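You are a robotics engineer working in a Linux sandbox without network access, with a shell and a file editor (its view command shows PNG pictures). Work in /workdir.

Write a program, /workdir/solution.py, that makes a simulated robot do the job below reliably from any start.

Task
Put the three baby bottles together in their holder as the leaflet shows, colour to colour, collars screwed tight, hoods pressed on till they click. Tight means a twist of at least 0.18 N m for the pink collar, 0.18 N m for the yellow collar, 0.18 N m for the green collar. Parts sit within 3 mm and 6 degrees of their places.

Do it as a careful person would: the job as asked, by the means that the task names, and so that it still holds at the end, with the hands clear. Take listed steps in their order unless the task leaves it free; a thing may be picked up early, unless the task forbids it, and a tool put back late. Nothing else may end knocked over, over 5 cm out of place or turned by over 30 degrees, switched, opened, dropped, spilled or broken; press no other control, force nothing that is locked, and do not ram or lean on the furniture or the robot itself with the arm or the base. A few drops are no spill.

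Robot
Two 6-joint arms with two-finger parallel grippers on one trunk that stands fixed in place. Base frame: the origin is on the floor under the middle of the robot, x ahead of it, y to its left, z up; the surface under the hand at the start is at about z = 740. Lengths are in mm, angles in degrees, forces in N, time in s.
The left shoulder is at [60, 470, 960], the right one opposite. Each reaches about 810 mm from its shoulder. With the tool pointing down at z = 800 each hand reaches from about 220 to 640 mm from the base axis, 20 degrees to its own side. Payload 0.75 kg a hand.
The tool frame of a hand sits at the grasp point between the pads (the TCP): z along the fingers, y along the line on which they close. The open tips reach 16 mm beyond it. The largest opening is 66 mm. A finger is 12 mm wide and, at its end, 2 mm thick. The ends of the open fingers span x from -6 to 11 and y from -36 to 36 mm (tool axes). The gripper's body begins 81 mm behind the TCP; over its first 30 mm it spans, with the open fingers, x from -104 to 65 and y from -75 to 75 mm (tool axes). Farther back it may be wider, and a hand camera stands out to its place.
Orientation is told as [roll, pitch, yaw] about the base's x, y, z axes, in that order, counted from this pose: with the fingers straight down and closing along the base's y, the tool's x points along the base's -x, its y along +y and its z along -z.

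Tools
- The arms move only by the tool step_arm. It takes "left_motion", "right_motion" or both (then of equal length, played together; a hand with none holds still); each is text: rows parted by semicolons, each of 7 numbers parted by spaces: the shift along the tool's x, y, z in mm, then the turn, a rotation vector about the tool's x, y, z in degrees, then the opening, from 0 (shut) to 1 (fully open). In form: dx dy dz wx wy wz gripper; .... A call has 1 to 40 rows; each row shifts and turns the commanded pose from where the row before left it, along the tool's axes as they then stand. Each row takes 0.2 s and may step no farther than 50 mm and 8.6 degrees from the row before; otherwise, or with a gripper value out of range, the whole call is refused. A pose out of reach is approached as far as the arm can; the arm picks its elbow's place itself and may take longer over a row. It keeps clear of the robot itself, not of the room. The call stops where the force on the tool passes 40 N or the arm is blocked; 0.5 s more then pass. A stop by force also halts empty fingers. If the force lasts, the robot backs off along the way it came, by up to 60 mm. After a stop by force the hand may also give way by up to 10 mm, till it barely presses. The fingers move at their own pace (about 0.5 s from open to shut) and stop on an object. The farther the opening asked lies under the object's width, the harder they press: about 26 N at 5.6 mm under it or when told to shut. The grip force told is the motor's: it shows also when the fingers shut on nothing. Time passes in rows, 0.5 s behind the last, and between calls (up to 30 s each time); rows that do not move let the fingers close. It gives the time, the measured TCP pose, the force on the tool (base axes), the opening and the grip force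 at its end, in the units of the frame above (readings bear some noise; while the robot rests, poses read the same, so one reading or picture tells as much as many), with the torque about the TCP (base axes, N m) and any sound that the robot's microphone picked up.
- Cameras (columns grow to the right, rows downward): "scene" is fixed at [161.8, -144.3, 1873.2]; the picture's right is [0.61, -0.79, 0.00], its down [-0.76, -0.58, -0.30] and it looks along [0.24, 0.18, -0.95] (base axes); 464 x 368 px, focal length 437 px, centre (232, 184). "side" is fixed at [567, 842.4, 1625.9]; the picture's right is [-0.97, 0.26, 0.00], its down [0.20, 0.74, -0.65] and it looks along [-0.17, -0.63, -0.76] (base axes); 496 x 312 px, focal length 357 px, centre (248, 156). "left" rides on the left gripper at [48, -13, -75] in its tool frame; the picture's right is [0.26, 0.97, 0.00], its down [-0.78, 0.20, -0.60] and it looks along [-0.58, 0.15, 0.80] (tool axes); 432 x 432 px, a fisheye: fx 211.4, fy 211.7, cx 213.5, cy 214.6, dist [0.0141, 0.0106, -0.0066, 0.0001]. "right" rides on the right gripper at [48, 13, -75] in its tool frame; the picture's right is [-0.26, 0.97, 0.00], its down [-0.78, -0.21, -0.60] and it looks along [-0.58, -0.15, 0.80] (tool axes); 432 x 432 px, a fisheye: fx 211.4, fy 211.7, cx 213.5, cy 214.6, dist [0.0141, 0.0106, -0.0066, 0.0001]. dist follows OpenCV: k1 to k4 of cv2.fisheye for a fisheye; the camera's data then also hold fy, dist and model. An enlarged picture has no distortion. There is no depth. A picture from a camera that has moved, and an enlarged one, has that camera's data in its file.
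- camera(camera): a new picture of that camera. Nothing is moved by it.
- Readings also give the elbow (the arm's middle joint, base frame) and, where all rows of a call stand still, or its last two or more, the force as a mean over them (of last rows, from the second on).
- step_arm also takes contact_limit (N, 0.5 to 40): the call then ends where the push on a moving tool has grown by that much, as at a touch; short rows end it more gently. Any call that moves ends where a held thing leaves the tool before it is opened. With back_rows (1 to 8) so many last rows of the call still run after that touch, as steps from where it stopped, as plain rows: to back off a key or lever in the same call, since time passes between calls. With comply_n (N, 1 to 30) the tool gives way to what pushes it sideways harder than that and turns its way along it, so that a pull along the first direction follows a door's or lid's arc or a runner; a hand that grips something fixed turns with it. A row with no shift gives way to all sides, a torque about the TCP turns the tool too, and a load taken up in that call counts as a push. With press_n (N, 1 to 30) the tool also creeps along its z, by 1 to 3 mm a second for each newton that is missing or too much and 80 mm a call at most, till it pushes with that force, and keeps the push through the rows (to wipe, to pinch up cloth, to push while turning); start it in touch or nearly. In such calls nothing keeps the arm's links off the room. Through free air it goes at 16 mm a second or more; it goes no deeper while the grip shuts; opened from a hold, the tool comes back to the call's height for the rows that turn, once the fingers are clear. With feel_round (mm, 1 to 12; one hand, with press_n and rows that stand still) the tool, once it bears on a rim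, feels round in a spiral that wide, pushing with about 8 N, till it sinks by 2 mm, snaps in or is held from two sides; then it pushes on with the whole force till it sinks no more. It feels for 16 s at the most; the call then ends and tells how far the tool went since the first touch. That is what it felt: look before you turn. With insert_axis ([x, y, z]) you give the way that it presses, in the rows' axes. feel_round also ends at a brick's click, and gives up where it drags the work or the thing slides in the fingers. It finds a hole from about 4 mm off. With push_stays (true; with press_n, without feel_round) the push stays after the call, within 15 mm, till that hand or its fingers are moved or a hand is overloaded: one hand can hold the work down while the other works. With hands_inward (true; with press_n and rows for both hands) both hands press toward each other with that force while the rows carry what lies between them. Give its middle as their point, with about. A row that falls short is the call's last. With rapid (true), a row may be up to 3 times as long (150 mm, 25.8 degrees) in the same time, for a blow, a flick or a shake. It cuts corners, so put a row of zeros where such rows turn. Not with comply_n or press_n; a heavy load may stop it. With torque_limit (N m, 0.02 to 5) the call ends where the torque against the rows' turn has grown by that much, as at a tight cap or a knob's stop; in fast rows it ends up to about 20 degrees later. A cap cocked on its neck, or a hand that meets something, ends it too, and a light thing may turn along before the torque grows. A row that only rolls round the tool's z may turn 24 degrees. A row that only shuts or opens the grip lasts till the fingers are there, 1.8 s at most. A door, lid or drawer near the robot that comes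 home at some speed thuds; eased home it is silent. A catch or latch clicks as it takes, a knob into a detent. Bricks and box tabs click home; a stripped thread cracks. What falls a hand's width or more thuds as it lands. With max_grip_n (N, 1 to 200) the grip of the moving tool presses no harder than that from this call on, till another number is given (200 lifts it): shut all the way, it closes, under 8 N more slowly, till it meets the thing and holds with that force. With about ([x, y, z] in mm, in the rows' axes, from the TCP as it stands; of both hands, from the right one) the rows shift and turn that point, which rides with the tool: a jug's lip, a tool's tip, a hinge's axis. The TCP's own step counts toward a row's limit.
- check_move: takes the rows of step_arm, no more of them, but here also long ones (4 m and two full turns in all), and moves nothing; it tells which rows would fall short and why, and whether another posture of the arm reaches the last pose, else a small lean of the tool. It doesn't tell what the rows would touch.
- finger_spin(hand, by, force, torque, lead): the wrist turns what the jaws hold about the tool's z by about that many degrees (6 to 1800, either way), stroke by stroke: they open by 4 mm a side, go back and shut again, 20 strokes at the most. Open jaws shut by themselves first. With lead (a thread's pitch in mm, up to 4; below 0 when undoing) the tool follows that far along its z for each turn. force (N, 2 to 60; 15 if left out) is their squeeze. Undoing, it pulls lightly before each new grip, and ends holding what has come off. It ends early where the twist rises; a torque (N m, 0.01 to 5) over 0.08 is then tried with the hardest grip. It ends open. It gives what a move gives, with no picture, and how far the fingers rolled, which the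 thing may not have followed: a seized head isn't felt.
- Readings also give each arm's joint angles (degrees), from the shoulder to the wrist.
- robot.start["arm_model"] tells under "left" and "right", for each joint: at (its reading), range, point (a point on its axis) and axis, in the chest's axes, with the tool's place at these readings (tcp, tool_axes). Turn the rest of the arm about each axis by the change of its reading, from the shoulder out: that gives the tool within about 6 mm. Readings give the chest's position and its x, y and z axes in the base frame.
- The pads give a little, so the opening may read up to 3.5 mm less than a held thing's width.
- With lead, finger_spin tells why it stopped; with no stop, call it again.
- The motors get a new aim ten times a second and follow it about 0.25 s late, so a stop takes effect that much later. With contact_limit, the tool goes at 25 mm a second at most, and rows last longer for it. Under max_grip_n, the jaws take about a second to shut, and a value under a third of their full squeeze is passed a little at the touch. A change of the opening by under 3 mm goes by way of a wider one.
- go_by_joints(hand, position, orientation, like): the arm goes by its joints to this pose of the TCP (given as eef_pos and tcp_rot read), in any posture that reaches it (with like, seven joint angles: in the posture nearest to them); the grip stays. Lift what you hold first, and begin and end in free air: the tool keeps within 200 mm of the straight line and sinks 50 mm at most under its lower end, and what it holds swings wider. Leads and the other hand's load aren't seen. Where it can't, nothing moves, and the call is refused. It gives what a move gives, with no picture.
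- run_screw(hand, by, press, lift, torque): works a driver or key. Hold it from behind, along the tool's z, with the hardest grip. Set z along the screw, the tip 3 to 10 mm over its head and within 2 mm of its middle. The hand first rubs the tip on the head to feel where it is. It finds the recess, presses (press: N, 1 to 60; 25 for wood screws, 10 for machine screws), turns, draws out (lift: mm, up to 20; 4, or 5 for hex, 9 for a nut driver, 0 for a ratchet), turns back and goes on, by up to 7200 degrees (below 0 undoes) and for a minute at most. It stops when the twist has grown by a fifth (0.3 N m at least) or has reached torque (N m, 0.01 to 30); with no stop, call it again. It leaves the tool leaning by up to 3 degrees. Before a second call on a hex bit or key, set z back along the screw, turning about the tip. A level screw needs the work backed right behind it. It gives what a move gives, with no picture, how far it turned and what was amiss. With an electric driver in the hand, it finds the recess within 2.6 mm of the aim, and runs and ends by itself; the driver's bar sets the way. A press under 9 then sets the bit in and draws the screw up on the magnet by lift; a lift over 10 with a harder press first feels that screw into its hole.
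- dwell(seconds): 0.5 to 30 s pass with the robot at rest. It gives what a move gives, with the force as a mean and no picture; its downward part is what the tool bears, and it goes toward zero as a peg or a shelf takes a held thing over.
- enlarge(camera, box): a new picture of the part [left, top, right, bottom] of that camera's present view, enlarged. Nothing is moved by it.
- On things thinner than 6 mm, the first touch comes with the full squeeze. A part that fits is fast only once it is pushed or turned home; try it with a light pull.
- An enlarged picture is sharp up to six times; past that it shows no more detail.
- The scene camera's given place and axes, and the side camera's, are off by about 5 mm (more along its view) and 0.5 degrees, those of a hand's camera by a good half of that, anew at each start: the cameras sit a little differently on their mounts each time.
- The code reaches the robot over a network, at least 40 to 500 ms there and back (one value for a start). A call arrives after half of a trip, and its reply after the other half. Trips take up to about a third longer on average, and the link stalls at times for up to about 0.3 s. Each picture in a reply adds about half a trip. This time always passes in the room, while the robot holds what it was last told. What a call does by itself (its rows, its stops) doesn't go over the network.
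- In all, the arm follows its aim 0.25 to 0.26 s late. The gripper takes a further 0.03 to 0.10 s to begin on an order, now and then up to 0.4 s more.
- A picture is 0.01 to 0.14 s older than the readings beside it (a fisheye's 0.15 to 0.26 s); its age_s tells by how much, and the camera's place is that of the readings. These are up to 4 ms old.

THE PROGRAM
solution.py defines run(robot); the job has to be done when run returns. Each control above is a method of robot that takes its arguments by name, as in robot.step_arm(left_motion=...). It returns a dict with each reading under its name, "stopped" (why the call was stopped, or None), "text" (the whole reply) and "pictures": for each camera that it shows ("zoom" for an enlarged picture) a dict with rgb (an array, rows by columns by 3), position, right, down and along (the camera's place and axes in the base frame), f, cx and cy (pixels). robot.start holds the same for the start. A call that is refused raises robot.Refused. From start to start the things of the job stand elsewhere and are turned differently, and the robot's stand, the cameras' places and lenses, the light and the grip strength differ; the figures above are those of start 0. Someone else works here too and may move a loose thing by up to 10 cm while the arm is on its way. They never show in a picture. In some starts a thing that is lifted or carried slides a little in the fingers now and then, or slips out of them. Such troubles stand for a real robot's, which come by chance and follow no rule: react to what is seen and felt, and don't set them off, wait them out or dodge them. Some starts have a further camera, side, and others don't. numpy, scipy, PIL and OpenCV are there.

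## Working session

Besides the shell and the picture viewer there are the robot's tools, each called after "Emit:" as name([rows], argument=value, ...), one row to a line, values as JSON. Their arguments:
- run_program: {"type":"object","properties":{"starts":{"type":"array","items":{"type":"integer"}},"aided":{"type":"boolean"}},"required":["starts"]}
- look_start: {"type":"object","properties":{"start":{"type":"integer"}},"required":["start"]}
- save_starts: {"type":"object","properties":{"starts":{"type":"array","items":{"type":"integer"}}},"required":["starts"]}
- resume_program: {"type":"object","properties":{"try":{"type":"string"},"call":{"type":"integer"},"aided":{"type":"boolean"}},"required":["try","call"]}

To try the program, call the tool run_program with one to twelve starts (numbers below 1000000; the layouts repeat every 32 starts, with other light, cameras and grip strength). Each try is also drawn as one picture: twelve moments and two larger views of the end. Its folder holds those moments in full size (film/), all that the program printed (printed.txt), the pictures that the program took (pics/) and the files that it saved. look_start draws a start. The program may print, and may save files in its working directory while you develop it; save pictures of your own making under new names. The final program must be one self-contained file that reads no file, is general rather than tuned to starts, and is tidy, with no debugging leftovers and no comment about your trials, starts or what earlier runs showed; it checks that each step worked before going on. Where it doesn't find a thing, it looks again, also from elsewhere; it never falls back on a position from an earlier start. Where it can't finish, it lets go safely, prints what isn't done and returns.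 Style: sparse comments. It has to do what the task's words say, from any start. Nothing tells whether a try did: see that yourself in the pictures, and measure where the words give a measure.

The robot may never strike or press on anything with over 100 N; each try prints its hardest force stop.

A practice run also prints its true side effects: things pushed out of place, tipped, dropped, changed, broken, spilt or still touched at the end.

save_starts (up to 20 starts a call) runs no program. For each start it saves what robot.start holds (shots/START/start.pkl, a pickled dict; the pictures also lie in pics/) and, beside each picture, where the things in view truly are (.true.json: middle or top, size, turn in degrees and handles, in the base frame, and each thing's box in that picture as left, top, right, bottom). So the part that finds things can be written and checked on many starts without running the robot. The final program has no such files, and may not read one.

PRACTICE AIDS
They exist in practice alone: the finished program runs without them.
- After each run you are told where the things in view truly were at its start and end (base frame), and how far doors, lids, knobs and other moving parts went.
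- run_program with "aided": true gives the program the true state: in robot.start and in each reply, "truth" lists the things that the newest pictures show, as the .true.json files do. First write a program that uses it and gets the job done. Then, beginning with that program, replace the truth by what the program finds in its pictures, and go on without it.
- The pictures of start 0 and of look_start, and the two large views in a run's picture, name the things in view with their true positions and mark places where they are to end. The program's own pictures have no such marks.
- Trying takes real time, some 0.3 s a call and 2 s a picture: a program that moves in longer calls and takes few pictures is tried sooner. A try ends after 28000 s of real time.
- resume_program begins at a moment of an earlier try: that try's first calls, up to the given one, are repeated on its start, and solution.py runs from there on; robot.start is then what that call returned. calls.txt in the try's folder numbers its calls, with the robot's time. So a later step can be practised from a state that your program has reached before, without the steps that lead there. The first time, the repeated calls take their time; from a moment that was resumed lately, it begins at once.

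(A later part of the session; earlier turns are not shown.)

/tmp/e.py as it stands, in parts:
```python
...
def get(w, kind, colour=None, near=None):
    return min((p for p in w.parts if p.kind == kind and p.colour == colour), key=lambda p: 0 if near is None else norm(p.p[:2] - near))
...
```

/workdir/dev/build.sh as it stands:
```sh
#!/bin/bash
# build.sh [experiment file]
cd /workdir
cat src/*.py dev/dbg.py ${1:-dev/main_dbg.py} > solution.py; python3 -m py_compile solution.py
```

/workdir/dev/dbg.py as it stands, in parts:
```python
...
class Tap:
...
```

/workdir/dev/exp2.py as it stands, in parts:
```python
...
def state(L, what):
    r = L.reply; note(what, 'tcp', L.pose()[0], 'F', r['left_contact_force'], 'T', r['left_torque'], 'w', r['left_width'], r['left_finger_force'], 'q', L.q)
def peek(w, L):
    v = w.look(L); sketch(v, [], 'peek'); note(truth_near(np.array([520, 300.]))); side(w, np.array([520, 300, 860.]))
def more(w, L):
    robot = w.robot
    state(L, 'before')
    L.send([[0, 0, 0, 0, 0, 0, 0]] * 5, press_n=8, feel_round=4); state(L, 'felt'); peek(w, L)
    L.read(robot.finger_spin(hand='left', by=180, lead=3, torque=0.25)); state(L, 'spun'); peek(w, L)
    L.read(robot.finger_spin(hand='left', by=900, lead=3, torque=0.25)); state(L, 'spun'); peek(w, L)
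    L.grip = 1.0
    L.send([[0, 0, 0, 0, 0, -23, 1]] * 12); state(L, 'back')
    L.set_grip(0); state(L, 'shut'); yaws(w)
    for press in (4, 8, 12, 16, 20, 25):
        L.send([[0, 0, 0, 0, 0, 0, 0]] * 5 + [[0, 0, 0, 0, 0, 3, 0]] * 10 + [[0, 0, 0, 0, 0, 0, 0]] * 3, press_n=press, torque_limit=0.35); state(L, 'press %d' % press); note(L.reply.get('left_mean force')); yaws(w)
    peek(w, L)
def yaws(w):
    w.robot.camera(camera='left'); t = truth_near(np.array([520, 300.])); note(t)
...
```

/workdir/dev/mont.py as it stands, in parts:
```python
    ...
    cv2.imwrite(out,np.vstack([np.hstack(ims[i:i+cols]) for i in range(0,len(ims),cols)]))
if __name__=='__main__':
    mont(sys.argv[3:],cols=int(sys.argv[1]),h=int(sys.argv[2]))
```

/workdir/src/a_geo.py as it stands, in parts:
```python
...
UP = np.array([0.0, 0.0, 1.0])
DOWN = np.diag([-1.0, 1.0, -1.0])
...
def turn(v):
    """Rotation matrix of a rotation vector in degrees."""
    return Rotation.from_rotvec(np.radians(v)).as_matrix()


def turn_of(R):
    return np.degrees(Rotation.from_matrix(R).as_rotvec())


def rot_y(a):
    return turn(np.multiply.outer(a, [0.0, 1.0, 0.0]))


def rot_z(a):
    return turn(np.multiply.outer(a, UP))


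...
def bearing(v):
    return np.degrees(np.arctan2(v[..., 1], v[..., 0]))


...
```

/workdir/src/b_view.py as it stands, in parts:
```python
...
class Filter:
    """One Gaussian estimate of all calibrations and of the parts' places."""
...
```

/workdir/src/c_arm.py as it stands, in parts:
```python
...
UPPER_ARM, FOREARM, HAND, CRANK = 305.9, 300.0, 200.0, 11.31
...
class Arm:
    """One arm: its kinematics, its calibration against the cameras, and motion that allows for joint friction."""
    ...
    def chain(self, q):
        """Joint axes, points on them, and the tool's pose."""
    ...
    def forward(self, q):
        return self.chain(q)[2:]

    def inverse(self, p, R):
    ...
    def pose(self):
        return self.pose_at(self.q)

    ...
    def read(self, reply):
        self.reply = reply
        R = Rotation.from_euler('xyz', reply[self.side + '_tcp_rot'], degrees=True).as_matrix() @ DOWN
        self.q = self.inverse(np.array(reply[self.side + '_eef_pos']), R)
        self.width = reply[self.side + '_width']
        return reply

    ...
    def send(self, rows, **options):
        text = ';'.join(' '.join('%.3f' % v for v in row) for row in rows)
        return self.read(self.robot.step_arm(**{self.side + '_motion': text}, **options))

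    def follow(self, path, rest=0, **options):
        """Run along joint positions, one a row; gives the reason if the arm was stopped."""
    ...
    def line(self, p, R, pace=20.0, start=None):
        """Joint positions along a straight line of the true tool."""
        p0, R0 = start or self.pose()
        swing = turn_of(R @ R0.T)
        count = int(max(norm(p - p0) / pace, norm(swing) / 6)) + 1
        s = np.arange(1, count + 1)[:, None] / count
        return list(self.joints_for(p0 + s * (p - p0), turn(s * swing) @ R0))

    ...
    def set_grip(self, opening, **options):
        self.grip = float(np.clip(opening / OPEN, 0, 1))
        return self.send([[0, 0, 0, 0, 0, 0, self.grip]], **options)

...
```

Emit:
resume_program(try="010_start3", call=121, aided=true)

```text
start 3: the program ran to its end; ended at 288 s after 17 calls; force stops 0; side effects: feed bottle yellow is still touched; feed collar yellow is still touched; picture: runs/011_start3/film.png
truly, at the start (base frame, mm): bottle holder middle [520.0, 300.0, 759.0], turned -90.0 degrees; pink-banded feeding bottle middle [440.0, 640.0, 792.0], turned 46.0 degrees; vent tube middle [341.0, 634.0, 774.0], turned -70.0 degrees; teat middle [494.0, -146.0, 759.0], turned 48.0 degrees; yellow-banded feeding bottle middle [467.0, 762.0, 792.0], turned -67.0 degrees; vent tube middle [675.0, 649.0, 774.0], turned -110.0 degrees; teat middle [299.0, 206.0, 759.0], turned 64.0 degrees; green-banded feeding bottle middle [407.0, 508.0, 792.0], turned -76.0 degrees; vent tube middle [408.0, 425.0, 774.0], turned 153.0 degrees; teat middle [479.0, -29.0, 759.0], turned 120.0 degrees; pink collar middle [592.0, -60.0, 752.0], turned 99.0 degrees; pink hood middle [500.0, 89.0, 764.0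], turned 1.0 degrees; yellow collar middle [350.0, 303.0, 752.0], turned -15.0 degrees; yellow hood middle [405.0, -1.0, 764.0], turned -13.0 degrees; green collar middle [381.0, 215.0, 752.0], turned 51.0 degrees; green hood middle [632.0, 183.0, 764.0], turned 73.0 degrees
truly, at the end (base frame, mm): bottle holder middle [521.0, 300.0, 759.0], turned -90.0 degrees; pink-banded feeding bottle middle [440.0, 640.0, 792.0], turned 46.0 degrees; vent tube middle [341.0, 634.0, 774.0], turned -70.0 degrees; teat middle [494.0, -146.0, 759.0], turned 48.0 degrees; yellow-banded feeding bottle middle [524.0, 295.0, 807.0], turned -134.0 degrees; vent tube middle [675.0, 649.0, 774.0], turned -110.0 degrees; teat middle [529.0, 285.0, 885.0], turned 72.0 degrees; green-banded feeding bottle middle [407.0, 508.0, 792.0], turned -76.0 degrees; vent tube middle [526.0, 291.0, 836.0], turned 126.0 degrees; teat middle [479.0, -29.0, 759.0], turned 120.0 degrees; pink collar middle [592.0, -60.0, 752.0], turned 99.0 degrees; pink hood middle [500.0, 89.0, 764.0], turned 1.0 degrees; yellow collar middle [528.0, 288.0, 862.0], turned -16.0 degrees; yellow hood middle [405.0, -1.0, 764.0], turned -13.0 degrees; green collar middle [381.0, 215.0, 752.0], turned 51.0 degrees; green hood middle [632.0, 183.0, 764.0], turned 73.0 degrees
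```

```bash
cd /workdir/runs/011_start3 && sed -n '/\[122\] back/,$p' trace.txt | cut -c1-400
```

```text
[122] back tcp [519.8 298.7 861.7] F [0.8, 0.1, -1.5] T [-0.05, -0.21, -0.05] w 66.0 0.0 q [ -21.    30.6   83.7    0.3   61.8 -121.2]
[123] shut tcp [519.7 298.8 861.9] F [1.8, 0.0, 0.2] T [-0.06, 0.09, 0.02] w 51.3 33.1 q [ -21.    30.6   83.7    0.4   61.8 -121.6]
[124] [('bottle holder', [520.0, 300.0, 759.0], -90.0, 0), ('yellow bottle', [520.0, 299.0, 804.0], -128.0, 0), ('teat', [519.0, 299.0, 883.0], 79.0, 0), ('vent tube', [519.0, 299.0, 834.0], 132.0, 0), ('yellow collar', [520.0, 299.0, 861.0], 148.0, 0)]
[125] press 4 tcp [520.9 298.6 861.4] F [-0.5, 0.3, 7.9] T [0.14, 0.55, 0.03] w 51.3 33.1 q [-20.9  30.6  83.8   0.2  61.3 -91.6]
[125] [-0.35, 0.84, 7.42]
[126] [('bottle holder', [520.0, 300.0, 759.0], -90.0, 0), ('yellow bottle', [521.0, 299.0, 804.0], -129.0, 0), ('teat', [520.0, 299.0, 883.0], 78.0, 0), ('vent tube', [520.0, 299.0, 834.0], 131.0, 0), ('yellow collar', [521.0, 299.0, 861.0], 118.0, 0)]
[127] press 8 tcp [521.7 298.9 860.7] F [-7.2, 3.4, 7.7] T [0.0, -0.03, 0.03] w 51.3 33.1 q [-20.8  30.6  84.    0.3  60.9 -62. ]
[127] [-6.18, 2.45, 8.81]
[128] [('bottle holder', [520.0, 300.0, 759.0], -90.0, 0), ('yellow bottle', [522.0, 299.0, 804.0], -130.0, 0), ('teat', [522.0, 299.0, 883.0], 77.0, 0), ('vent tube', [521.0, 299.0, 834.0], 130.0, 0), ('yellow collar', [522.0, 299.0, 861.0], 88.0, 0)]
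[129] press 12 tcp [523.5 298.  860.5] F [-7.2, 2.9, 12.8] T [-0.02, -0.05, -0.01] w 51.3 32.9 q [-20.8  30.6  84.    0.3  60.3 -31.6]
[129] [-3.73, 1.37, 14.63]
[130] [('bottle holder', [520.0, 300.0, 759.0], -90.0, 0), ('yellow bottle', [522.0, 299.0, 805.0], -130.0, 2), ('teat', [524.0, 298.0, 884.0], 77.0, 2), ('vent tube', [522.0, 298.0, 835.0], 130.0, 2), ('yellow collar', [524.0, 298.0, 861.0], 57.0, 2)]
[131] press 16 tcp [525.  296.7 859.9] F [-8.9, 3.2, 17.2] T [-0.09, 0.07, 0.06] w 51.2 32.6 q [-20.9  30.7  84.    0.2  59.6  -2.2]
[131] [-9.77, 3.56, 16.79]
[132] [('bottle holder', [521.0, 300.0, 759.0], -90.0, 0), ('yellow bottle', [523.0, 298.0, 805.0], -131.0, 3), ('teat', [526.0, 296.0, 884.0], 76.0, 3), ('vent tube', [524.0, 297.0, 835.0], 129.0, 3), ('yellow collar', [525.0, 296.0, 861.0], 27.0, 3)]
[133] press 20 tcp [526.8 294.6 857.9] F [-7.2, 2.4, 22.4] T [0.11, 0.43, 0.03] w 51.3 32.8 q [-21.1  31.   84.    0.2  58.8  28. ]
[133] [-8.19, 3.03, 21.69]
[134] [('bottle holder', [521.0, 300.0, 759.0], -90.0, 0), ('yellow bottle', [523.0, 297.0, 806.0], -132.0, 5), ('teat', [528.0, 294.0, 885.0], 75.0, 5), ('vent tube', [525.0, 296.0, 835.0], 128.0, 5), ('yellow collar', [527.0, 294.0, 861.0], -4.0, 5)]
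[135]   >> step_arm stopped in row 12 (left hand): the torque grew by the amount asked; the commanded pose is now the measured one
[135] press 25 tcp [528.6 287.6 852.7] F [-0.5, 0.0, 7.3] T [0.02, 0.26, -0.07] w 50.3 29.6 q [-21.5  31.5  84.2  -0.6  57.   41.9]
[135] None
[136] [('bottle holder', [521.0, 300.0, 759.0], -90.0, 0), ('yellow bottle', [524.0, 295.0, 807.0], -134.0, 8), ('teat', [529.0, 285.0, 885.0], 72.0, 8), ('vent tube', [526.0, 291.0, 836.0], 125.0, 8), ('yellow collar', [528.0, 288.0, 862.0], -16.0, 8)]
[137] [('bottle holder', [521.0, 300.0, 759.0], -90.0, 0), ('yellow bottle', [524.0, 295.0, 807.0], -134.0, 8), ('teat', [529.0, 285.0, 885.0], 72.0, 8), ('vent tube', [526.0, 291.0, 836.0], 126.0, 8), ('yellow collar', [528.0, 288.0, 862.0], -16.0, 8)]
```

```bash
cd /workdir && python3 - <<'E'
import pickle
f=open('runs/011_start3/log.pkl','rb'); L=[]
try:
    while 1: L.append(pickle.load(f))
except EOFError: pass
for i in range(100,len(L)):
    n,k,r=L[i]
    if r.get('truth') and n=='camera': print(i,[(t['name'][:9],t['centre'][2],t['foot_top_z'],t['yaw']) for t in r['truth'] if abs(t['centre'][0]-520)<15 and abs(t['centre'][1]-300)<25 and 'holder' not in t['name']])
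E
python3 - <<'E'
s=open('/workdir/dev/exp2.py').read()
a=s.index("    for press in"); b=s.index("def yaws")
s=s[:a]+'''    p, R = L.pose(); L.follow(L.line(p + UP * 15, R, 3), rest=2); state(L, 'lifted'); peek(w, L)
    L.follow(L.line(p, R, 3), rest=2); state(L, 'lowered'); yaws(w)
    for i in range(5):
        L.send([[0, 0, 0, 0, 0, 20, 0]] * 14 + [[0, 0, 0, 0, 0, 0, 0]] * 2, torque_limit=0.35); state(L, 'turned'); yaws(w)
        L.set_grip(66); n = int((L.q[5] + 122) / 20); L.send([[0, 0, 0, 0, 0, -20, 1]] * n); L.set_grip(0); state(L, 'regrip')
    peek(w, L)
'''+s[b:]
open('/workdir/dev/exp2.py','w').write(s)
E
cat dev/exp1.py dev/exp2.py > /tmp/e.py; bash dev/build.sh /tmp/e.py
```

```text
101 [('yellow-ba', 804.0, [752.0, 856.0], -123.0), ('teat', 883.0, [864.0, 902.0], 91.0), ('vent tube', 834.0, [800.0, 868.0], 139.0)]
105 [('yellow-ba', 804.0, [752.0, 856.0], -123.0), ('teat', 883.0, [864.0, 902.0], 91.0), ('vent tube', 834.0, [800.0, 868.0], 139.0), ('yellow co', 933.0, [920.0, 945.0], -5.0)]
109 [('yellow-ba', 804.0, [752.0, 856.0], -123.0), ('teat', 883.0, [864.0, 902.0], 91.0), ('vent tube', 834.0, [800.0, 868.0], 139.0), ('yellow co', 923.0, [910.0, 935.0], -5.0)]
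111 [('yellow-ba', 804.0, [752.0, 856.0], -123.0), ('teat', 883.0, [864.0, 903.0], 90.0), ('vent tube', 834.0, [800.0, 868.0], 138.0), ('yellow co', 879.0, [866.0, 891.0], -5.0)]
114 [('yellow-ba', 804.0, [752.0, 856.0], -122.0), ('teat', 883.0, [864.0, 903.0], 87.0), ('vent tube', 834.0, [800.0, 868.0], 140.0), ('yellow co', 863.0, [851.0, 876.0], -5.0)]
117 [('yellow-ba', 804.0, [752.0, 856.0], -153.0), ('teat', 883.0, [864.0, 902.0], 56.0), ('vent tube', 834.0, [800.0, 868.0], 109.0), ('yellow co', 862.0, [849.0, 874.0], 176.0)]
120 [('yellow-ba', 804.0, [752.0, 856.0], -128.0), ('teat', 883.0, [864.0, 902.0], 81.0), ('vent tube', 834.0, [800.0, 868.0], 134.0), ('yellow co', 861.0, [849.0, 874.0], 148.0)]
124 [('yellow-ba', 804.0, [752.0, 856.0], -128.0), ('teat', 883.0, [864.0, 903.0], 79.0), ('vent tube', 834.0, [800.0, 868.0], 132.0), ('yellow co', 861.0, [849.0, 874.0], 148.0)]
126 [('yellow-ba', 804.0, [752.0, 856.0], -129.0), ('teat', 883.0, [864.0, 903.0], 78.0), ('vent tube', 834.0, [800.0, 868.0], 131.0), ('yellow co', 861.0, [848.0, 874.0], 118.0)]
128 [('yellow-ba', 804.0, [752.0, 856.0], -130.0), ('teat', 883.0, [864.0, 903.0], 77.0), ('vent tube', 834.0, [800.0, 868.0], 130.0), ('yellow co', 861.0, [848.0, 873.0], 88.0)]
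130 [('yellow-ba', 805.0, [752.0, 858.0], -130.0), ('teat', 884.0, [864.0, 904.0], 77.0), ('vent tube', 835.0, [800.0, 869.0], 130.0), ('yellow co', 861.0, [847.0, 874.0], 57.0)]
132 [('yellow-ba', 805.0, [751.0, 859.0], -131.0), ('teat', 884.0, [864.0, 905.0], 76.0), ('vent tube', 835.0, [800.0, 870.0], 129.0), ('yellow co', 861.0, [846.0, 875.0], 27.0)]
134 [('yellow-ba', 806.0, [751.0, 860.0], -132.0), ('teat', 885.0, [863.0, 906.0], 75.0), ('vent tube', 835.0, [800.0, 871.0], 128.0), ('yellow co', 861.0, [845.0, 876.0], -4.0)]
136 [('yellow-ba', 807.0, [751.0, 863.0], -134.0), ('teat', 885.0, [862.0, 908.0], 72.0), ('vent tube', 836.0, [800.0, 873.0], 125.0), ('yellow co', 862.0, [844.0, 880.0], -16.0)]
137 [('yellow-ba', 807.0, [751.0, 863.0], -134.0), ('teat', 885.0, [862.0, 908.0], 72.0), ('vent tube', 836.0, [800.0, 873.0], 126.0), ('yellow co', 862.0, [844.0, 880.0], -16.0)]
```

Emit:
resume_program(try="010_start3", call=121, aided=true)

```text
start 3: the program ran to its end; ended at 317 s after 35 calls; force stops 0; side effects: feed collar yellow is still touched; picture: runs/012_start3/film.png
truly, at the start (base frame, mm): bottle holder middle [520.0, 300.0, 759.0], turned -90.0 degrees; pink-banded feeding bottle middle [440.0, 640.0, 792.0], turned 46.0 degrees; vent tube middle [341.0, 634.0, 774.0], turned -70.0 degrees; teat middle [494.0, -146.0, 759.0], turned 48.0 degrees; yellow-banded feeding bottle middle [467.0, 762.0, 792.0], turned -67.0 degrees; vent tube middle [675.0, 649.0, 774.0], turned -110.0 degrees; teat middle [299.0, 206.0, 759.0], turned 64.0 degrees; green-banded feeding bottle middle [407.0, 508.0, 792.0], turned -76.0 degrees; vent tube middle [408.0, 425.0, 774.0], turned 153.0 degrees; teat middle [479.0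, -29.0, 759.0], turned 120.0 degrees; pink collar middle [592.0, -60.0, 752.0], turned 99.0 degrees; pink hood middle [500.0, 89.0, 764.0], turned 1.0 degrees; yellow collar middle [350.0, 303.0, 752.0], turned -15.0 degrees; yellow hood middle [405.0, -1.0, 764.0], turned -13.0 degrees; green collar middle [381.0, 215.0, 752.0], turned 51.0 degrees; green hood middle [632.0, 183.0, 764.0], turned 73.0 degrees
truly, at the end (base frame, mm): bottle holder middle [522.0, 299.0, 759.0], turned -90.0 degrees; pink-banded feeding bottle middle [440.0, 640.0, 792.0], turned 46.0 degrees; vent tube middle [341.0, 634.0, 774.0], turned -70.0 degrees; teat middle [494.0, -146.0, 759.0], turned 48.0 degrees; yellow-banded feeding bottle middle [521.0, 299.0, 804.0], turned 67.0 degrees; vent tube middle [675.0, 649.0, 774.0], turned -110.0 degrees; teat middle [518.0, 299.0, 884.0], turned -92.0 degrees; green-banded feeding bottle middle [407.0, 508.0, 792.0], turned -76.0 degrees; vent tube middle [519.0, 300.0, 834.0], turned -37.0 degrees; teat middle [479.0, -29.0, 759.0], turned 120.0 degrees; pink collar middle [592.0, -60.0, 752.0], turned 99.0 degrees; pink hood middle [500.0, 89.0, 764.0], turned 1.0 degrees; yellow collar middle [519.0, 299.0, 860.0], turned -163.0 degrees; yellow hood middle [405.0, -1.0, 764.0], turned -13.0 degrees; green collar middle [381.0, 215.0, 752.0], turned 51.0 degrees; green hood middle [632.0, 183.0, 764.0], turned 73.0 degrees
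```

```bash
cd /workdir/runs/012_start3 && sed -n '/\[122\] back/,$p' trace.txt | cut -c1-400
```

```text
[122] back tcp [520.  299.  861.5] F [0.4, 0.3, -1.5] T [-0.09, -0.19, -0.03] w 66.0 0.0 q [ -20.9   30.6   83.8    0.3   61.6 -121. ]
[123] shut tcp [519.7 298.5 861.5] F [1.7, 0.0, 0.2] T [-0.06, 0.1, 0.02] w 51.3 33.1 q [ -21.    30.6   83.8    0.4   61.6 -121.6]
[124] [('bottle holder', [520.0, 300.0, 759.0], -90.0, 0), ('yellow bottle', [520.0, 299.0, 804.0], -128.0, 0), ('teat', [519.0, 299.0, 883.0], 79.0, 0), ('vent tube', [519.0, 299.0, 834.0], 132.0, 0), ('yellow collar', [520.0, 299.0, 861.0], 148.0, 0)]
[125] lifted tcp [520.3 298.5 881.6] F [-0.2, 0.0, -5.7] T [-0.06, -0.09, 0.01] w 51.3 33.1 q [ -21.    29.    82.4    0.4   64.4 -121.6]
[126] [('bottle holder', [520.0, 300.0, 759.0], -90.0, 0), ('yellow bottle', [521.0, 299.0, 824.0], -128.0, 0), ('teat', [520.0, 299.0, 903.0], 79.0, 0), ('vent tube', [520.0, 299.0, 854.0], 132.0, 0), ('yellow collar', [520.0, 299.0, 881.0], 148.0, 0)]
[128] lowered tcp [520.6 298.3 864.3] F [0.4, -0.6, 1.9] T [0.06, 0.27, -0.01] w 51.3 33.1 q [ -20.9   30.3   83.7    0.2   61.6 -121.6]
[129] [('bottle holder', [520.0, 300.0, 759.0], -90.0, 0), ('yellow bottle', [521.0, 299.0, 807.0], -128.0, 0), ('teat', [520.0, 299.0, 886.0], 79.0, 0), ('vent tube', [520.0, 299.0, 837.0], 132.0, 0), ('yellow collar', [521.0, 299.0, 864.0], 148.0, 1)]
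[130] turned tcp [519.9 300.3 861.6] F [0.6, 0.1, 1.6] T [0.15, 0.29, 0.0] w 51.3 33.1 q [-20.8  30.4  84.1   0.4  61.3 157.9]
[131] [('bottle holder', [522.0, 299.0, 759.0], -90.0, 0), ('yellow bottle', [522.0, 299.0, 805.0], 34.0, 2), ('teat', [519.0, 300.0, 884.0], -119.0, 2), ('vent tube', [521.0, 300.0, 835.0], -66.0, 2), ('yellow collar', [519.0, 300.0, 861.0], -132.0, 2)]
[134] regrip tcp [518.6 298.8 860.9] F [-4.5, 2.6, 0.7] T [-0.07, -0.02, 0.03] w 51.9 32.8 q [ -21.    30.5   84.1    0.3   61.5 -121.8]
[135] turned tcp [519.5 298.6 860.4] F [2.6, -1.3, 1.1] T [-0.03, 0.1, 0.05] w 51.7 32.9 q [-21.   30.6  84.1   0.3  61.3 158.2]
[136] [('bottle holder', [522.0, 299.0, 759.0], -90.0, 0), ('yellow bottle', [521.0, 299.0, 805.0], 137.0, 1), ('teat', [520.0, 298.0, 884.0], -22.0, 1), ('vent tube', [521.0, 298.0, 835.0], 36.0, 1), ('yellow collar', [520.0, 299.0, 861.0], -50.0, 1)]
[139] regrip tcp [519.3 298.7 859.5] F [-0.7, -0.3, 2.6] T [-0.04, 0.13, 0.02] w 52.9 32.9 q [ -21.    30.5   84.3    0.4   60.9 -121.6]
[140] turned tcp [519.2 298.9 859.6] F [-2.0, 1.4, 0.4] T [0.06, -0.03, 0.0] w 52.9 32.7 q [-21.   30.5  84.3   0.3  61.  157.9]
[141] [('bottle holder', [522.0, 299.0, 759.0], -90.0, 0), ('yellow bottle', [521.0, 299.0, 805.0], -140.0, 2), ('teat', [518.0, 298.0, 884.0], 62.0, 2), ('vent tube', [520.0, 298.0, 835.0], 119.0, 2), ('yellow collar', [519.0, 299.0, 861.0], 31.0, 2)]
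[144] regrip tcp [518.5 298.  859.5] F [-2.7, 1.0, 0.0] T [0.05, -0.07, -0.02] w 51.3 33.1 q [ -21.    30.6   84.2    0.1   61.2 -101.3]
[145] turned tcp [519.  297.7 859.4] F [-0.2, -0.1, 0.8] T [-0.01, 0.04, 0.03] w 51.3 33.3 q [-21.2  30.6  84.2   0.5  61.1 175.1]
[146] [('bottle holder', [522.0, 299.0, 759.0], -90.0, 0), ('yellow bottle', [520.0, 299.0, 805.0], -37.0, 2), ('teat', [517.0, 297.0, 884.0], 167.0, 2), ('vent tube', [519.0, 298.0, 835.0], -137.0, 2), ('yellow collar', [518.0, 298.0, 861.0], 116.0, 2)]
[149] regrip tcp [519.1 297.7 859.4] F [0.3, 0.0, 0.1] T [-0.1, 0.01, 0.05] w 52.5 32.6 q [ -21.2   30.6   84.2    0.6   61.1 -104.9]
[150] turned tcp [519.3 298.8 859.3] F [-4.2, 2.0, -0.5] T [0.0, -0.29, -0.06] w 52.5 32.8 q [-21.1  30.7  84.1   0.7  61.2 175.1]
[151] [('bottle holder', [522.0, 299.0, 759.0], -90.0, 0), ('yellow bottle', [520.0, 299.0, 805.0], 66.0, 2), ('teat', [517.0, 299.0, 884.0], -91.0, 2), ('vent tube', [519.0, 298.0, 835.0], -36.0, 2), ('yellow collar', [518.0, 299.0, 861.0], -164.0, 2)]
[154] regrip tcp [519.3 297.4 859.4] F [2.5, -1.8, 2.7] T [-0.05, 0.17, -0.01] w 52.2 33.6 q [ -21.2   30.6   84.2    0.7   61.  -104.9]
[155] [('bottle holder', [522.0, 299.0, 759.0], -90.0, 0), ('yellow bottle', [521.0, 299.0, 804.0], 67.0, 1), ('teat', [518.0, 299.0, 884.0], -92.0, 1), ('vent tube', [519.0, 300.0, 834.0], -37.0, 1), ('yellow collar', [519.0, 299.0, 860.0], -163.0, 1)]
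```

```bash
cd /workdir && cat dev/cal1.py | head -30; cat > dev/lib.py <<'E'
import sys, pickle, os
os.chdir('/tmp')
src = ''.join(open('/workdir/src/' + f).read() for f in sorted(os.listdir('/workdir/src')) if f.endswith('.py'))
exec(src + open('/workdir/dev/dbg.py').read())
os.chdir('/workdir')
def load(run):
    L = []
    with open('/workdir/runs/%s/log.pkl' % run, 'rb') as f:
        try:
            while 1: L.append(pickle.load(f))
        except EOFError: pass
    return L
class Fake:
    def __init__(self, start): self.start = start
E
python3 - <<'E'
exec(open('/workdir/dev/lib.py').read())
L=load('009_start3')
print(len(L), L[0][2].keys())
L=pickle.load(open('runs/005_start0/log.pkl','rb')); print(type(L), len(L)); 
E
```

```text
import sys,pickle; sys.path.insert(0,'dev')
from geo0 import *
np.set_printoptions(precision=1,suppress=True,linewidth=200)
res={};ims=[]
for st in(0,1,4,9):
    log=pickle.load(open(f'runs/005_start{st}/log.pkl','rb')); S=solids_from_truth(log[0][2]['truth']); last=None; out=[]
    for name,k,r in log:
        if name=='dwell': last=r
        if name=='camera' and k['camera']!='scene':
            h=k['camera']; v=View(r['pictures'][h]); p0,R0=v.p.copy(),v.R.copy()
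            coarse(v,S); q=pnp(v,S)
            out.append(dict(hand=h,q=last[h+'_joint angles'],tcp=last[h+'_eef_pos'],rpy=last[h+'_tcp_rot'],p0=p0,R0=R0,p=v.p,R=v.R,fit=q))
            if st==0:
                print(h,np.array(last[h+'_joint angles']),'dp',v.p-p0,'dr',np.degrees(logrot(v.R@R0.T)),'drcam',np.degrees(logrot(R0.T@v.R)),round(q[0],2),int(q[1]))
                if len(ims)<4 and len(out)%3==1: ims.append(draw(v,S))
    res[st]=(out,log[0][2]['arm_model'])
pickle.dump(res,open('dev/cal1.pkl','wb'))
cv2.imwrite('/tmp/m.png',np.vstack([np.hstack(ims[:2]),np.hstack(ims[2:])]))
113 dict_keys(['stopped', 'text', 't', 'left_eef_pos', 'left_tcp_rot', 'left_contact_force', 'left_torque', 'left_width', 'left_finger_force', 'left_joint angles', 'left_elbow', 'right_eef_pos', 'right_tcp_rot', 'right_contact_force', 'right_torque', 'right_width', 'right_finger_force', 'right_joint angles', 'right_elbow', 'chest position', 'chest axes', 'truth', 'pictures', 'arm_model'])
<class 'list'> 126
```

```bash
cd /workdir && cat > dev/stiff.py <<'E'
exec(open('/workdir/dev/lib.py').read())
np.set_printoptions(precision=2, suppress=True, linewidth=200)
def series(L, side):
    arm = Arm(Fake(L[0][2]), side, Filter()); p, R = arm.forward(arm.q); out = []
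    for n, k, r in L[1:]:
        if n == 'step_arm' and side + '_motion' in k:
            for row in k[side + '_motion'].split(';'):
                v = np.array(row.split(), float); p = p + R @ v[:3]; R = R @ turn(v[3:6])
            if r['stopped']: break
        if side + '_eef_pos' not in r: continue
        arm.read(r); axes, pts, tcp, _ = arm.chain(arm.q)
        F, T = np.array(r[side + '_contact_force']), np.array(r[side + '_torque'])
        tau = -(np.cross(axes, (tcp - pts) / 1000) @ F + axes @ T)
        out.append(np.r_[arm.q, arm.inverse(p, R) - arm.q, tau])
    return np.array(out)
for st in (0, 1, 4, 9):
    L = pickle.load(open('runs/005_start%d/log.pkl' % st, 'rb'))
    for side in ('left', 'right'):
        D = series(L, side)[1:]; q, d, tau = D[:, :6], D[:, 6:12], D[:, 12:]
        s = ''
        for j in range(6):
            up, fo, ha = np.sin(np.radians([q[:, 1] + CRANK, q[:, 1] + q[:, 2], q[:, 1] + q[:, 2] + q[:, 4]]))
            A = np.c_[tau[:, j], np.ones(len(q))]
            if j == 1: A = np.c_[A, up, fo, ha]
            if j == 2: A = np.c_[A, fo, ha]
            if j == 4: A = np.c_[A, ha]
            c = np.linalg.lstsq(A, d[:, j], rcond=None)[0]
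            s += ' | %s %.2f(%.2f)' % (c, np.std(A @ c - d[:, j]), np.std(d[:, j]))
        print(st, side, len(D), s)
E
python3 dev/stiff.py
```

```text
0 left 83  | [-22.   -42.92] 41.51(41.77) | [  0.79  25.89 -63.21 -12.61   2.46] 1.51(21.67) | [ -9.38 -44.2   30.4  -27.43] 15.85(24.01) | [-0.22 -0.05] 0.09(0.10) | [ 1.62 17.08 84.33] 8.45(17.06) | [-723.84  -50.19] 51.64(55.31)
0 right 83  | [-62.39  60.14] 31.75(32.84) | [  0.69  62.41 -63.33 -37.69  -1.95] 0.77(22.34) | [ -11.52  141.24 -187.78  -19.27] 12.31(19.01) | [ 0.24 -0.16] 0.09(0.10) | [ 2.04 14.54 86.59] 8.81(14.34) | [-197.66   84.28] 28.95(29.38)
1 left 83  | [ 16.7  -37.41] 41.65(41.75) | [  1.04  45.23 -62.96 -12.51   1.74] 1.47(21.62) | [ -8.7  -58.29  42.49 -21.95] 15.51(23.90) | [-0.01  0.14] 0.12(0.12) | [ 1.47  0.22 83.74] 8.40(17.08) | [-129.21  -45.36] 55.23(55.31)
1 right 83  | [-23.96  51.04] 32.58(32.73) | [  0.48  59.58 -63.46 -38.93  -1.74] 0.77(22.27) | [ -10.17  142.33 -171.45  -23.27] 12.69(18.95) | [-0.01 -0.  ] 0.04(0.04) | [ 1.45  1.88 87.01] 8.85(14.30) | [201.61  74.41] 29.02(29.41)
4 left 83  | [  0.27 -44.3 ] 41.79(41.79) | [ -1.04  43.41 -64.52 -18.77   2.09] 1.49(21.64) | [ -8.12 -45.69  19.61 -33.69] 17.53(24.02) | [-0.08  0.02] 0.07(0.07) | [ 1.61 16.57 85.45] 8.50(17.15) | [457.58 -52.09] 53.76(55.38)
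4 right 83  | [-15.52  53.14] 32.75(32.82) | [  0.29  68.67 -63.65 -39.84  -1.84] 0.77(22.32) | [ -10.49  159.45 -197.68  -22.6 ] 13.17(18.97) | [-0.01  0.11] 0.06(0.06) | [ 2.19  1.38 86.2 ] 8.80(14.30) | [221.88  75.53] 28.78(29.41)
9 left 83  | [-32.62 -33.48] 41.21(41.71) | [  2.82  21.   -61.21  -3.54   2.41] 1.32(21.61) | [-10.29 -23.81   9.37 -26.39] 14.69(23.93) | [-0.26 -0.03] 0.08(0.08) | [ 1.95 12.91 83.67] 8.36(17.09) | [-715.27  -39.66] 53.14(55.27)
9 right 83  | [12.93 52.32] 32.63(32.69) | [  1.02  61.36 -62.68 -33.77  -1.73] 0.75(22.25) | [ -12.    181.03 -217.76  -20.85] 11.32(18.95) | [0.02 0.02] 0.08(0.09) | [ 2.12  1.61 86.72] 8.73(14.39) | [-376.32   76.39] 27.87(29.40)
```

```bash
cd /workdir && cat > dev/stiff.py <<'E'
exec(open('/workdir/dev/lib.py').read())
np.set_printoptions(precision=2, suppress=True, linewidth=200)
def series(L, side):
    arm = Arm(Fake(L[0][2]), side, Filter()); p, R = arm.forward(arm.q); out = []; seg = 0
    for n, k, r in L[1:]:
        if side + '_eef_pos' not in r: continue
        arm.read(r)
        if n == 'go_by_joints' and k['hand'] == side:
            p = np.array(k['position'], float); R = Rotation.from_euler('xyz', k['orientation'], degrees=True).as_matrix() @ DOWN; seg += 1
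        if n == 'step_arm' and side + '_motion' in k:
            for row in k[side + '_motion'].split(';'):
                v = np.array(row.split(), float); p = p + R @ v[:3]; R = R @ turn(v[3:6])
            if r['stopped']: p, R = arm.forward(arm.q); seg += 1
        axes, pts, tcp, _ = arm.chain(arm.q)
        F, T = np.array(r.get(side + '_mean force', r[side + '_contact_force'])), np.array(r[side + '_torque'])
        tau = -(np.cross(axes, (tcp - pts) / 1000) @ F + axes @ T)
        out.append(np.r_[arm.q, arm.inverse(p, R) - arm.q, tau, seg])
    return np.array(out)
def report(D):
    q, d, tau = D[:, :6], D[:, 6:12], D[:, 12:]
    s = ''
    for j in range(6):
        up, fo, ha = np.sin(np.radians([q[:, 1] + CRANK, q[:, 1] + q[:, 2], q[:, 1] + q[:, 2] + q[:, 4]]))
        A = np.c_[tau[:, j], np.ones(len(q))]
        if j == 1: A = np.c_[A, up, fo]
        if j == 2: A = np.c_[A, fo]
        if j == 4: A = np.c_[A, ha]
        c = np.linalg.lstsq(A, d[:, j], rcond=None)[0]
        s += ' | %s %.2f(%.2f)' % (c, np.std(A @ c - d[:, j]), np.std(d[:, j]))
    return s
if __name__ == '__main__':
  for st in (0, 1, 4, 9):
    L = pickle.load(open('runs/005_start%d/log.pkl' % st, 'rb'))
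    for side in ('left', 'right'):
        D = series(L, side); D = D[D[:, -1] > 0]
        print(st, side, len(D), report(D))
  D = series(load('009_start3'), 'left'); D = D[D[:, -1] == 0]; print(report(D)); print(D[:, 6:18])
E
python3 dev/stiff.py
```

```text
0 left 83  | [0.13 0.06] 0.12(0.12) | [-0.33 -4.79  0.05  4.12] 0.40(0.47) | [ 0.18  1.3  -1.83] 0.17(0.38) | [-0.31 -0.06] 0.09(0.10) | [-0.07  0.05 -1.07] 0.22(0.31) | [ 3.76 -0.06] 0.19(0.21)
0 right 84  | [0.   0.03] 0.09(0.09) | [  0.21 -10.19   0.19  10.04] 0.31(0.44) | [ 0.2  -0.16 -0.4 ] 0.14(0.28) | [ 0.32 -0.07] 0.09(0.10) | [-0.05  0.11 -0.68] 0.15(0.18) | [0.41 0.18] 0.20(0.20)
1 left 83  | [0.13 0.02] 0.14(0.14) | [-0.45 -3.5  -0.01  2.75] 0.38(0.47) | [ 0.22  0.95 -1.46] 0.20(0.47) | [ 0.03 -0.02] 0.12(0.12) | [-0.09  0.   -0.83] 0.21(0.29) | [ 4.6  -0.05] 0.17(0.20)
1 right 84  | [ 0.21 -0.09] 0.10(0.10) | [-0.06 -8.42  0.07  8.03] 0.30(0.40) | [ 0.22 -0.54  0.09] 0.12(0.32) | [0.04 0.07] 0.04(0.04) | [-0.03  0.07 -0.81] 0.11(0.16) | [ 1.92 -0.21] 0.20(0.20)
4 left 83  | [0.14 0.  ] 0.11(0.11) | [-0.03 -5.13  0.35  4.47] 0.41(0.47) | [ 0.23 -1.47  1.18] 0.15(0.40) | [-0.    0.05] 0.07(0.07) | [-0.12 -0.11 -0.82] 0.22(0.31) | [ 1.2 -0.1] 0.14(0.14)
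4 right 84  | [0.17 0.  ] 0.08(0.09) | [ 0.07 -9.74  0.13  9.44] 0.27(0.41) | [ 0.21 -0.29 -0.11] 0.11(0.30) | [-0.   -0.01] 0.06(0.06) | [-0.03  0.02 -0.75] 0.08(0.13) | [1.37 0.07] 0.15(0.15)
9 left 83  | [0.37 0.09] 0.17(0.18) | [-0.02 -6.07  0.44  5.44] 0.41(0.49) | [ 0.24  0.72 -1.22] 0.13(0.43) | [-0.35 -0.04] 0.07(0.08) | [-0.12  0.03 -0.83] 0.15(0.27) | [ 3.99 -0.06] 0.16(0.18)
9 right 84  | [ 0.16 -0.19] 0.12(0.12) | [ 0.18 -9.01  0.38  8.64] 0.26(0.35) | [ 0.21 -2.21  1.89] 0.12(0.29) | [0.05 0.12] 0.08(0.08) | [-0.01 -0.08 -0.49] 0.16(0.18) | [ 0.58 -0.03] 0.15(0.15)
 | [0.08 0.06] 0.13(0.13) | [ 0.44 -4.25 -1.75  4.96] 0.72(0.94) | [ 0.19  2.75 -2.84] 0.30(0.48) | [-1.86  0.47] 0.53(0.54) | [-0.03 -0.07 -2.24] 0.27(0.30) | [ 1.89 -0.16] 0.23(0.24)
[[-0.02 -0.01 -0.01 -0.    0.02 -0.12 -0.   -0.15 -0.42  0.06 -0.17  0.03]
 [-0.03  0.27 -0.13 -0.19 -0.48  0.22  0.3  -0.57 -2.51  0.07 -1.7   0.  ]
 [ 0.08 -0.94  0.55  0.08 -0.26 -0.13  0.02  0.32  2.46  0.04  1.38  0.01]
 [ 0.    0.26 -0.44  0.21  0.03 -0.28  0.17 -0.41 -2.32  0.   -1.34 -0.06]
 [ 0.    0.38 -0.59 -0.4   0.27  0.1   0.33 -0.83 -2.65  0.15 -1.46  0.01]
 [ 0.02 -1.16 -0.79 -0.4   0.45  0.12  0.1  -1.79 -0.82  0.08  0.43  0.03]
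 [-0.19 -0.28 -0.31  0.95 -0.19 -0.35 -0.09 -0.62 -2.61 -0.06 -1.86 -0.02]
 [-0.15 -0.01  0.31  1.11  0.06 -0.39 -0.09  1.02  0.92  0.01  0.14  0.  ]
 [ 0.2  -0.15  0.51  1.01 -0.29 -0.16 -0.14  1.23  0.92 -0.11  0.09 -0.03]
 [ 0.21 -1.84  0.31  1.03 -0.25 -0.17  0.04 -0.55  2.51  0.01  2.05  0.01]
 [ 0.15 -1.74 -0.59  0.8  -0.03 -0.43  0.04 -2.14 -1.45 -0.09 -0.19 -0.06]
 [ 0.15 -0.07 -0.47  1.    0.45 -0.44  0.01 -0.4  -1.6   0.01 -1.02 -0.02]
 [ 0.17 -0.3   0.46  1.24  0.   -0.33  0.02  0.48 -0.1   0.06 -0.2   0.  ]
 [ 0.13 -2.2   0.47  1.04 -0.45 -0.45  0.25 -0.92  1.11  0.06  1.14 -0.02]
 [ 0.1  -2.13  0.48  1.06 -0.23 -0.59  0.07  0.16  1.35  0.03  0.87  0.02]
 [ 0.06 -2.46  0.01  1.03 -0.17 -0.55 -0.13 -2.17 -0.84 -0.08  0.4  -0.  ]
 [-0.1  -2.   -0.86  0.95  0.34 -0.36  0.7  -2.05 -1.01  0.2   0.25 -0.01]
 [ 0.05 -1.46  0.44  0.08 -0.13 -0.   -0.09  0.08  2.4   0.03  1.98  0.03]
 [ 0.22  0.42  0.56  0.1  -0.48  0.24  0.24  1.41  1.13  0.05  0.15 -0.03]
 [-0.16  0.21  0.77  0.4  -0.67 -0.05 -0.48  1.18  0.9  -0.16  0.05  0.01]
 [-0.04 -1.5   0.43  0.07 -0.38 -0.11  0.05  0.24  2.69  0.08  1.87  0.05]
 [ 0.29 -1.46  0.09 -0.23 -0.47 -0.06  0.05 -1.94 -1.52  0.   -0.21 -0.03]
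 [ 0.27 -1.41  0.53 -0.14 -0.21 -0.04  0.3   0.65  2.99  0.03  1.96 -0.02]
 [ 0.12 -1.33 -0.47  0.16  0.24 -0.03 -0.27 -2.34 -1.56 -0.03 -0.11  0.02]
 [-0.04  0.2   0.08  0.05 -0.29  0.21 -0.22 -0.11 -1.79 -0.04 -1.37 -0.01]]
```

```bash
cd /workdir && cat > dev/exp3.py <<'E'
def tool(arm, p, tilt=0, yaw=0):
    return rot_z(bearing(p - arm.shoulder)) @ rot_y(-tilt) @ rot_z(yaw) @ DOWN
def run(robot):
    robot = Tap(robot); arms = [Arm(robot, s, Filter()) for s in ('left', 'right')]
    for goal in ([520, 300, 930], [380, 420, 900]):
        cmd = []
        for arm in arms:
            p = np.array(goal, float) * [1, arm.sign, 1]; R = tool(arm, p)
            rpy = Rotation.from_matrix(R @ DOWN).as_euler('xyz', degrees=True)
            arm.read(robot.go_by_joints(hand=arm.side, position=list(p), orientation=list(rpy))); cmd.append(arm.inverse(p, R))
        period = np.array([28, 44, 36, 20, 24, 32]); step = np.array([0.06, 0.2, 0.14, 0.12, 0.12, 0.1])
        for i in range(90):
            d = step * np.where((i + period // 4) % period < period // 2, 1, -1); k = {}
            for j, arm in enumerate(arms):
                p, R = arm.forward(cmd[j]); cmd[j] = cmd[j] + d; p1, R1 = arm.forward(cmd[j])
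                k[arm.side + '_motion'] = ' '.join('%.4f' % v for v in [*(R.T @ (p1 - p)), *turn_of(R.T @ R1), 1]) + ';0 0 0 0 0 0 1' * 3
            robot.step_arm(**k)
E
bash dev/build.sh dev/exp3.py
```

```text
(no output)
```

Emit:
run_program(starts=[3,6], aided=true)

```text
start 3: the program ran to its end; ended at 258 s after 184 calls; force stops 0; side effects: none; picture: runs/013_start3/film.png
truly, at the start (base frame, mm): bottle holder middle [520.0, 300.0, 759.0], turned -90.0 degrees; pink-banded feeding bottle middle [440.0, 640.0, 792.0], turned 46.0 degrees; vent tube middle [341.0, 634.0, 774.0], turned -70.0 degrees; teat middle [494.0, -146.0, 759.0], turned 48.0 degrees; yellow-banded feeding bottle middle [467.0, 762.0, 792.0], turned -67.0 degrees; vent tube middle [675.0, 649.0, 774.0], turned -110.0 degrees; teat middle [299.0, 206.0, 759.0], turned 64.0 degrees; green-banded feeding bottle middle [407.0, 508.0, 792.0], turned -76.0 degrees; vent tube middle [408.0, 425.0, 774.0], turned 153.0 degrees; teat middle [479.0, -29.0, 759.0], turned 120.0 degrees; pink collar middle [592.0, -60.0, 752.0], turned 99.0 degrees; pink hood middle [500.0, 89.0, 764.0], turned 1.0 degrees; yellow collar middle [350.0, 303.0, 752.0], turned -15.0 degrees; yellow hood middle [405.0, -1.0, 764.0], turned -13.0 degrees; green collar middle [381.0, 215.0, 752.0], turned 51.0 degrees; green hood middle [632.0, 183.0, 764.0], turned 73.0 degrees
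truly, at the end (base frame, mm): bottle holder middle [520.0, 300.0, 759.0], turned -90.0 degrees; pink-banded feeding bottle middle [440.0, 640.0, 792.0], turned 46.0 degrees; vent tube middle [341.0, 634.0, 774.0], turned -70.0 degrees; teat middle [494.0, -146.0, 759.0], turned 48.0 degrees; yellow-banded feeding bottle middle [467.0, 762.0, 792.0], turned -67.0 degrees; vent tube middle [675.0, 649.0, 774.0], turned -110.0 degrees; teat middle [299.0, 206.0, 759.0], turned 64.0 degrees; green-banded feeding bottle middle [407.0, 508.0, 792.0], turned -76.0 degrees; vent tube middle [408.0, 425.0, 774.0], turned 153.0 degrees; teat middle [479.0, -29.0, 759.0], turned 120.0 degrees; pink collar middle [592.0, -60.0, 752.0], turned 99.0 degrees; pink hood middle [500.0, 89.0, 764.0], turned 1.0 degrees; yellow collar middle [350.0, 303.0, 752.0], turned -15.0 degrees; yellow hood middle [405.0, -1.0, 764.0], turned -13.0 degrees; green collar middle [381.0, 215.0, 752.0], turned 51.0 degrees; green hood middle [632.0, 183.0, 764.0], turned 73.0 degrees

start 6: the program ran to its end; ended at 265 s after 184 calls; force stops 0; side effects: none; picture: runs/013_start6/film.png
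truly, at the start (base frame, mm): bottle holder middle [474.0, 164.0, 759.0], turned 97.0 degrees; pink-banded feeding bottle middle [662.0, 351.0, 792.0], turned -81.0 degrees; vent tube middle [655.0, 211.0, 774.0], turned -46.0 degrees; teat middle [584.0, -172.0, 759.0], turned -109.0 degrees; yellow-banded feeding bottle middle [491.0, 587.0, 792.0], turned -158.0 degrees; vent tube middle [436.0, 436.0, 774.0], turned 6.0 degrees; teat middle [334.0, 43.0, 759.0], turned -81.0 degrees; green-banded feeding bottle middle [333.0, 301.0, 792.0], turned -172.0 degrees; vent tube middle [326.0, 405.0, 774.0], turned -126.0 degrees; teat middle [401.0, -150.0, 759.0], turned 165.0 degrees; pink collar middle [447.0, -324.0, 752.0], turned -66.0 degrees; pink hood middle [625.0, -46.0, 764.0], turned 39.0 degrees; yellow collar middle [351.0, -236.0, 752.0], turned -29.0 degrees; yellow hood middle [530.0, -71.0, 764.0], turned 92.0 degrees; green collar middle [637.0, 52.0, 752.0], turned 86.0 degrees; green hood middle [327.0, 181.0, 764.0], turned 5.0 degrees
truly, at the end (base frame, mm): bottle holder middle [474.0, 164.0, 759.0], turned 97.0 degrees; pink-banded feeding bottle middle [662.0, 351.0, 792.0], turned -81.0 degrees; vent tube middle [655.0, 211.0, 774.0], turned -46.0 degrees; teat middle [584.0, -172.0, 759.0], turned -109.0 degrees; yellow-banded feeding bottle middle [491.0, 587.0, 792.0], turned -158.0 degrees; vent tube middle [436.0, 436.0, 774.0], turned 6.0 degrees; teat middle [334.0, 43.0, 759.0], turned -81.0 degrees; green-banded feeding bottle middle [333.0, 301.0, 792.0], turned -172.0 degrees; vent tube middle [326.0, 405.0, 774.0], turned -126.0 degrees; teat middle [401.0, -150.0, 759.0], turned 165.0 degrees; pink collar middle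 [447.0, -324.0, 752.0], turned -66.0 degrees; pink hood middle [625.0, -46.0, 764.0], turned 39.0 degrees; yellow collar middle [351.0, -236.0, 752.0], turned -29.0 degrees; yellow hood middle [530.0, -71.0, 764.0], turned 92.0 degrees; green collar middle [637.0, 52.0, 752.0], turned 86.0 degrees; green hood middle [327.0, 181.0, 764.0], turned 5.0 degrees
```

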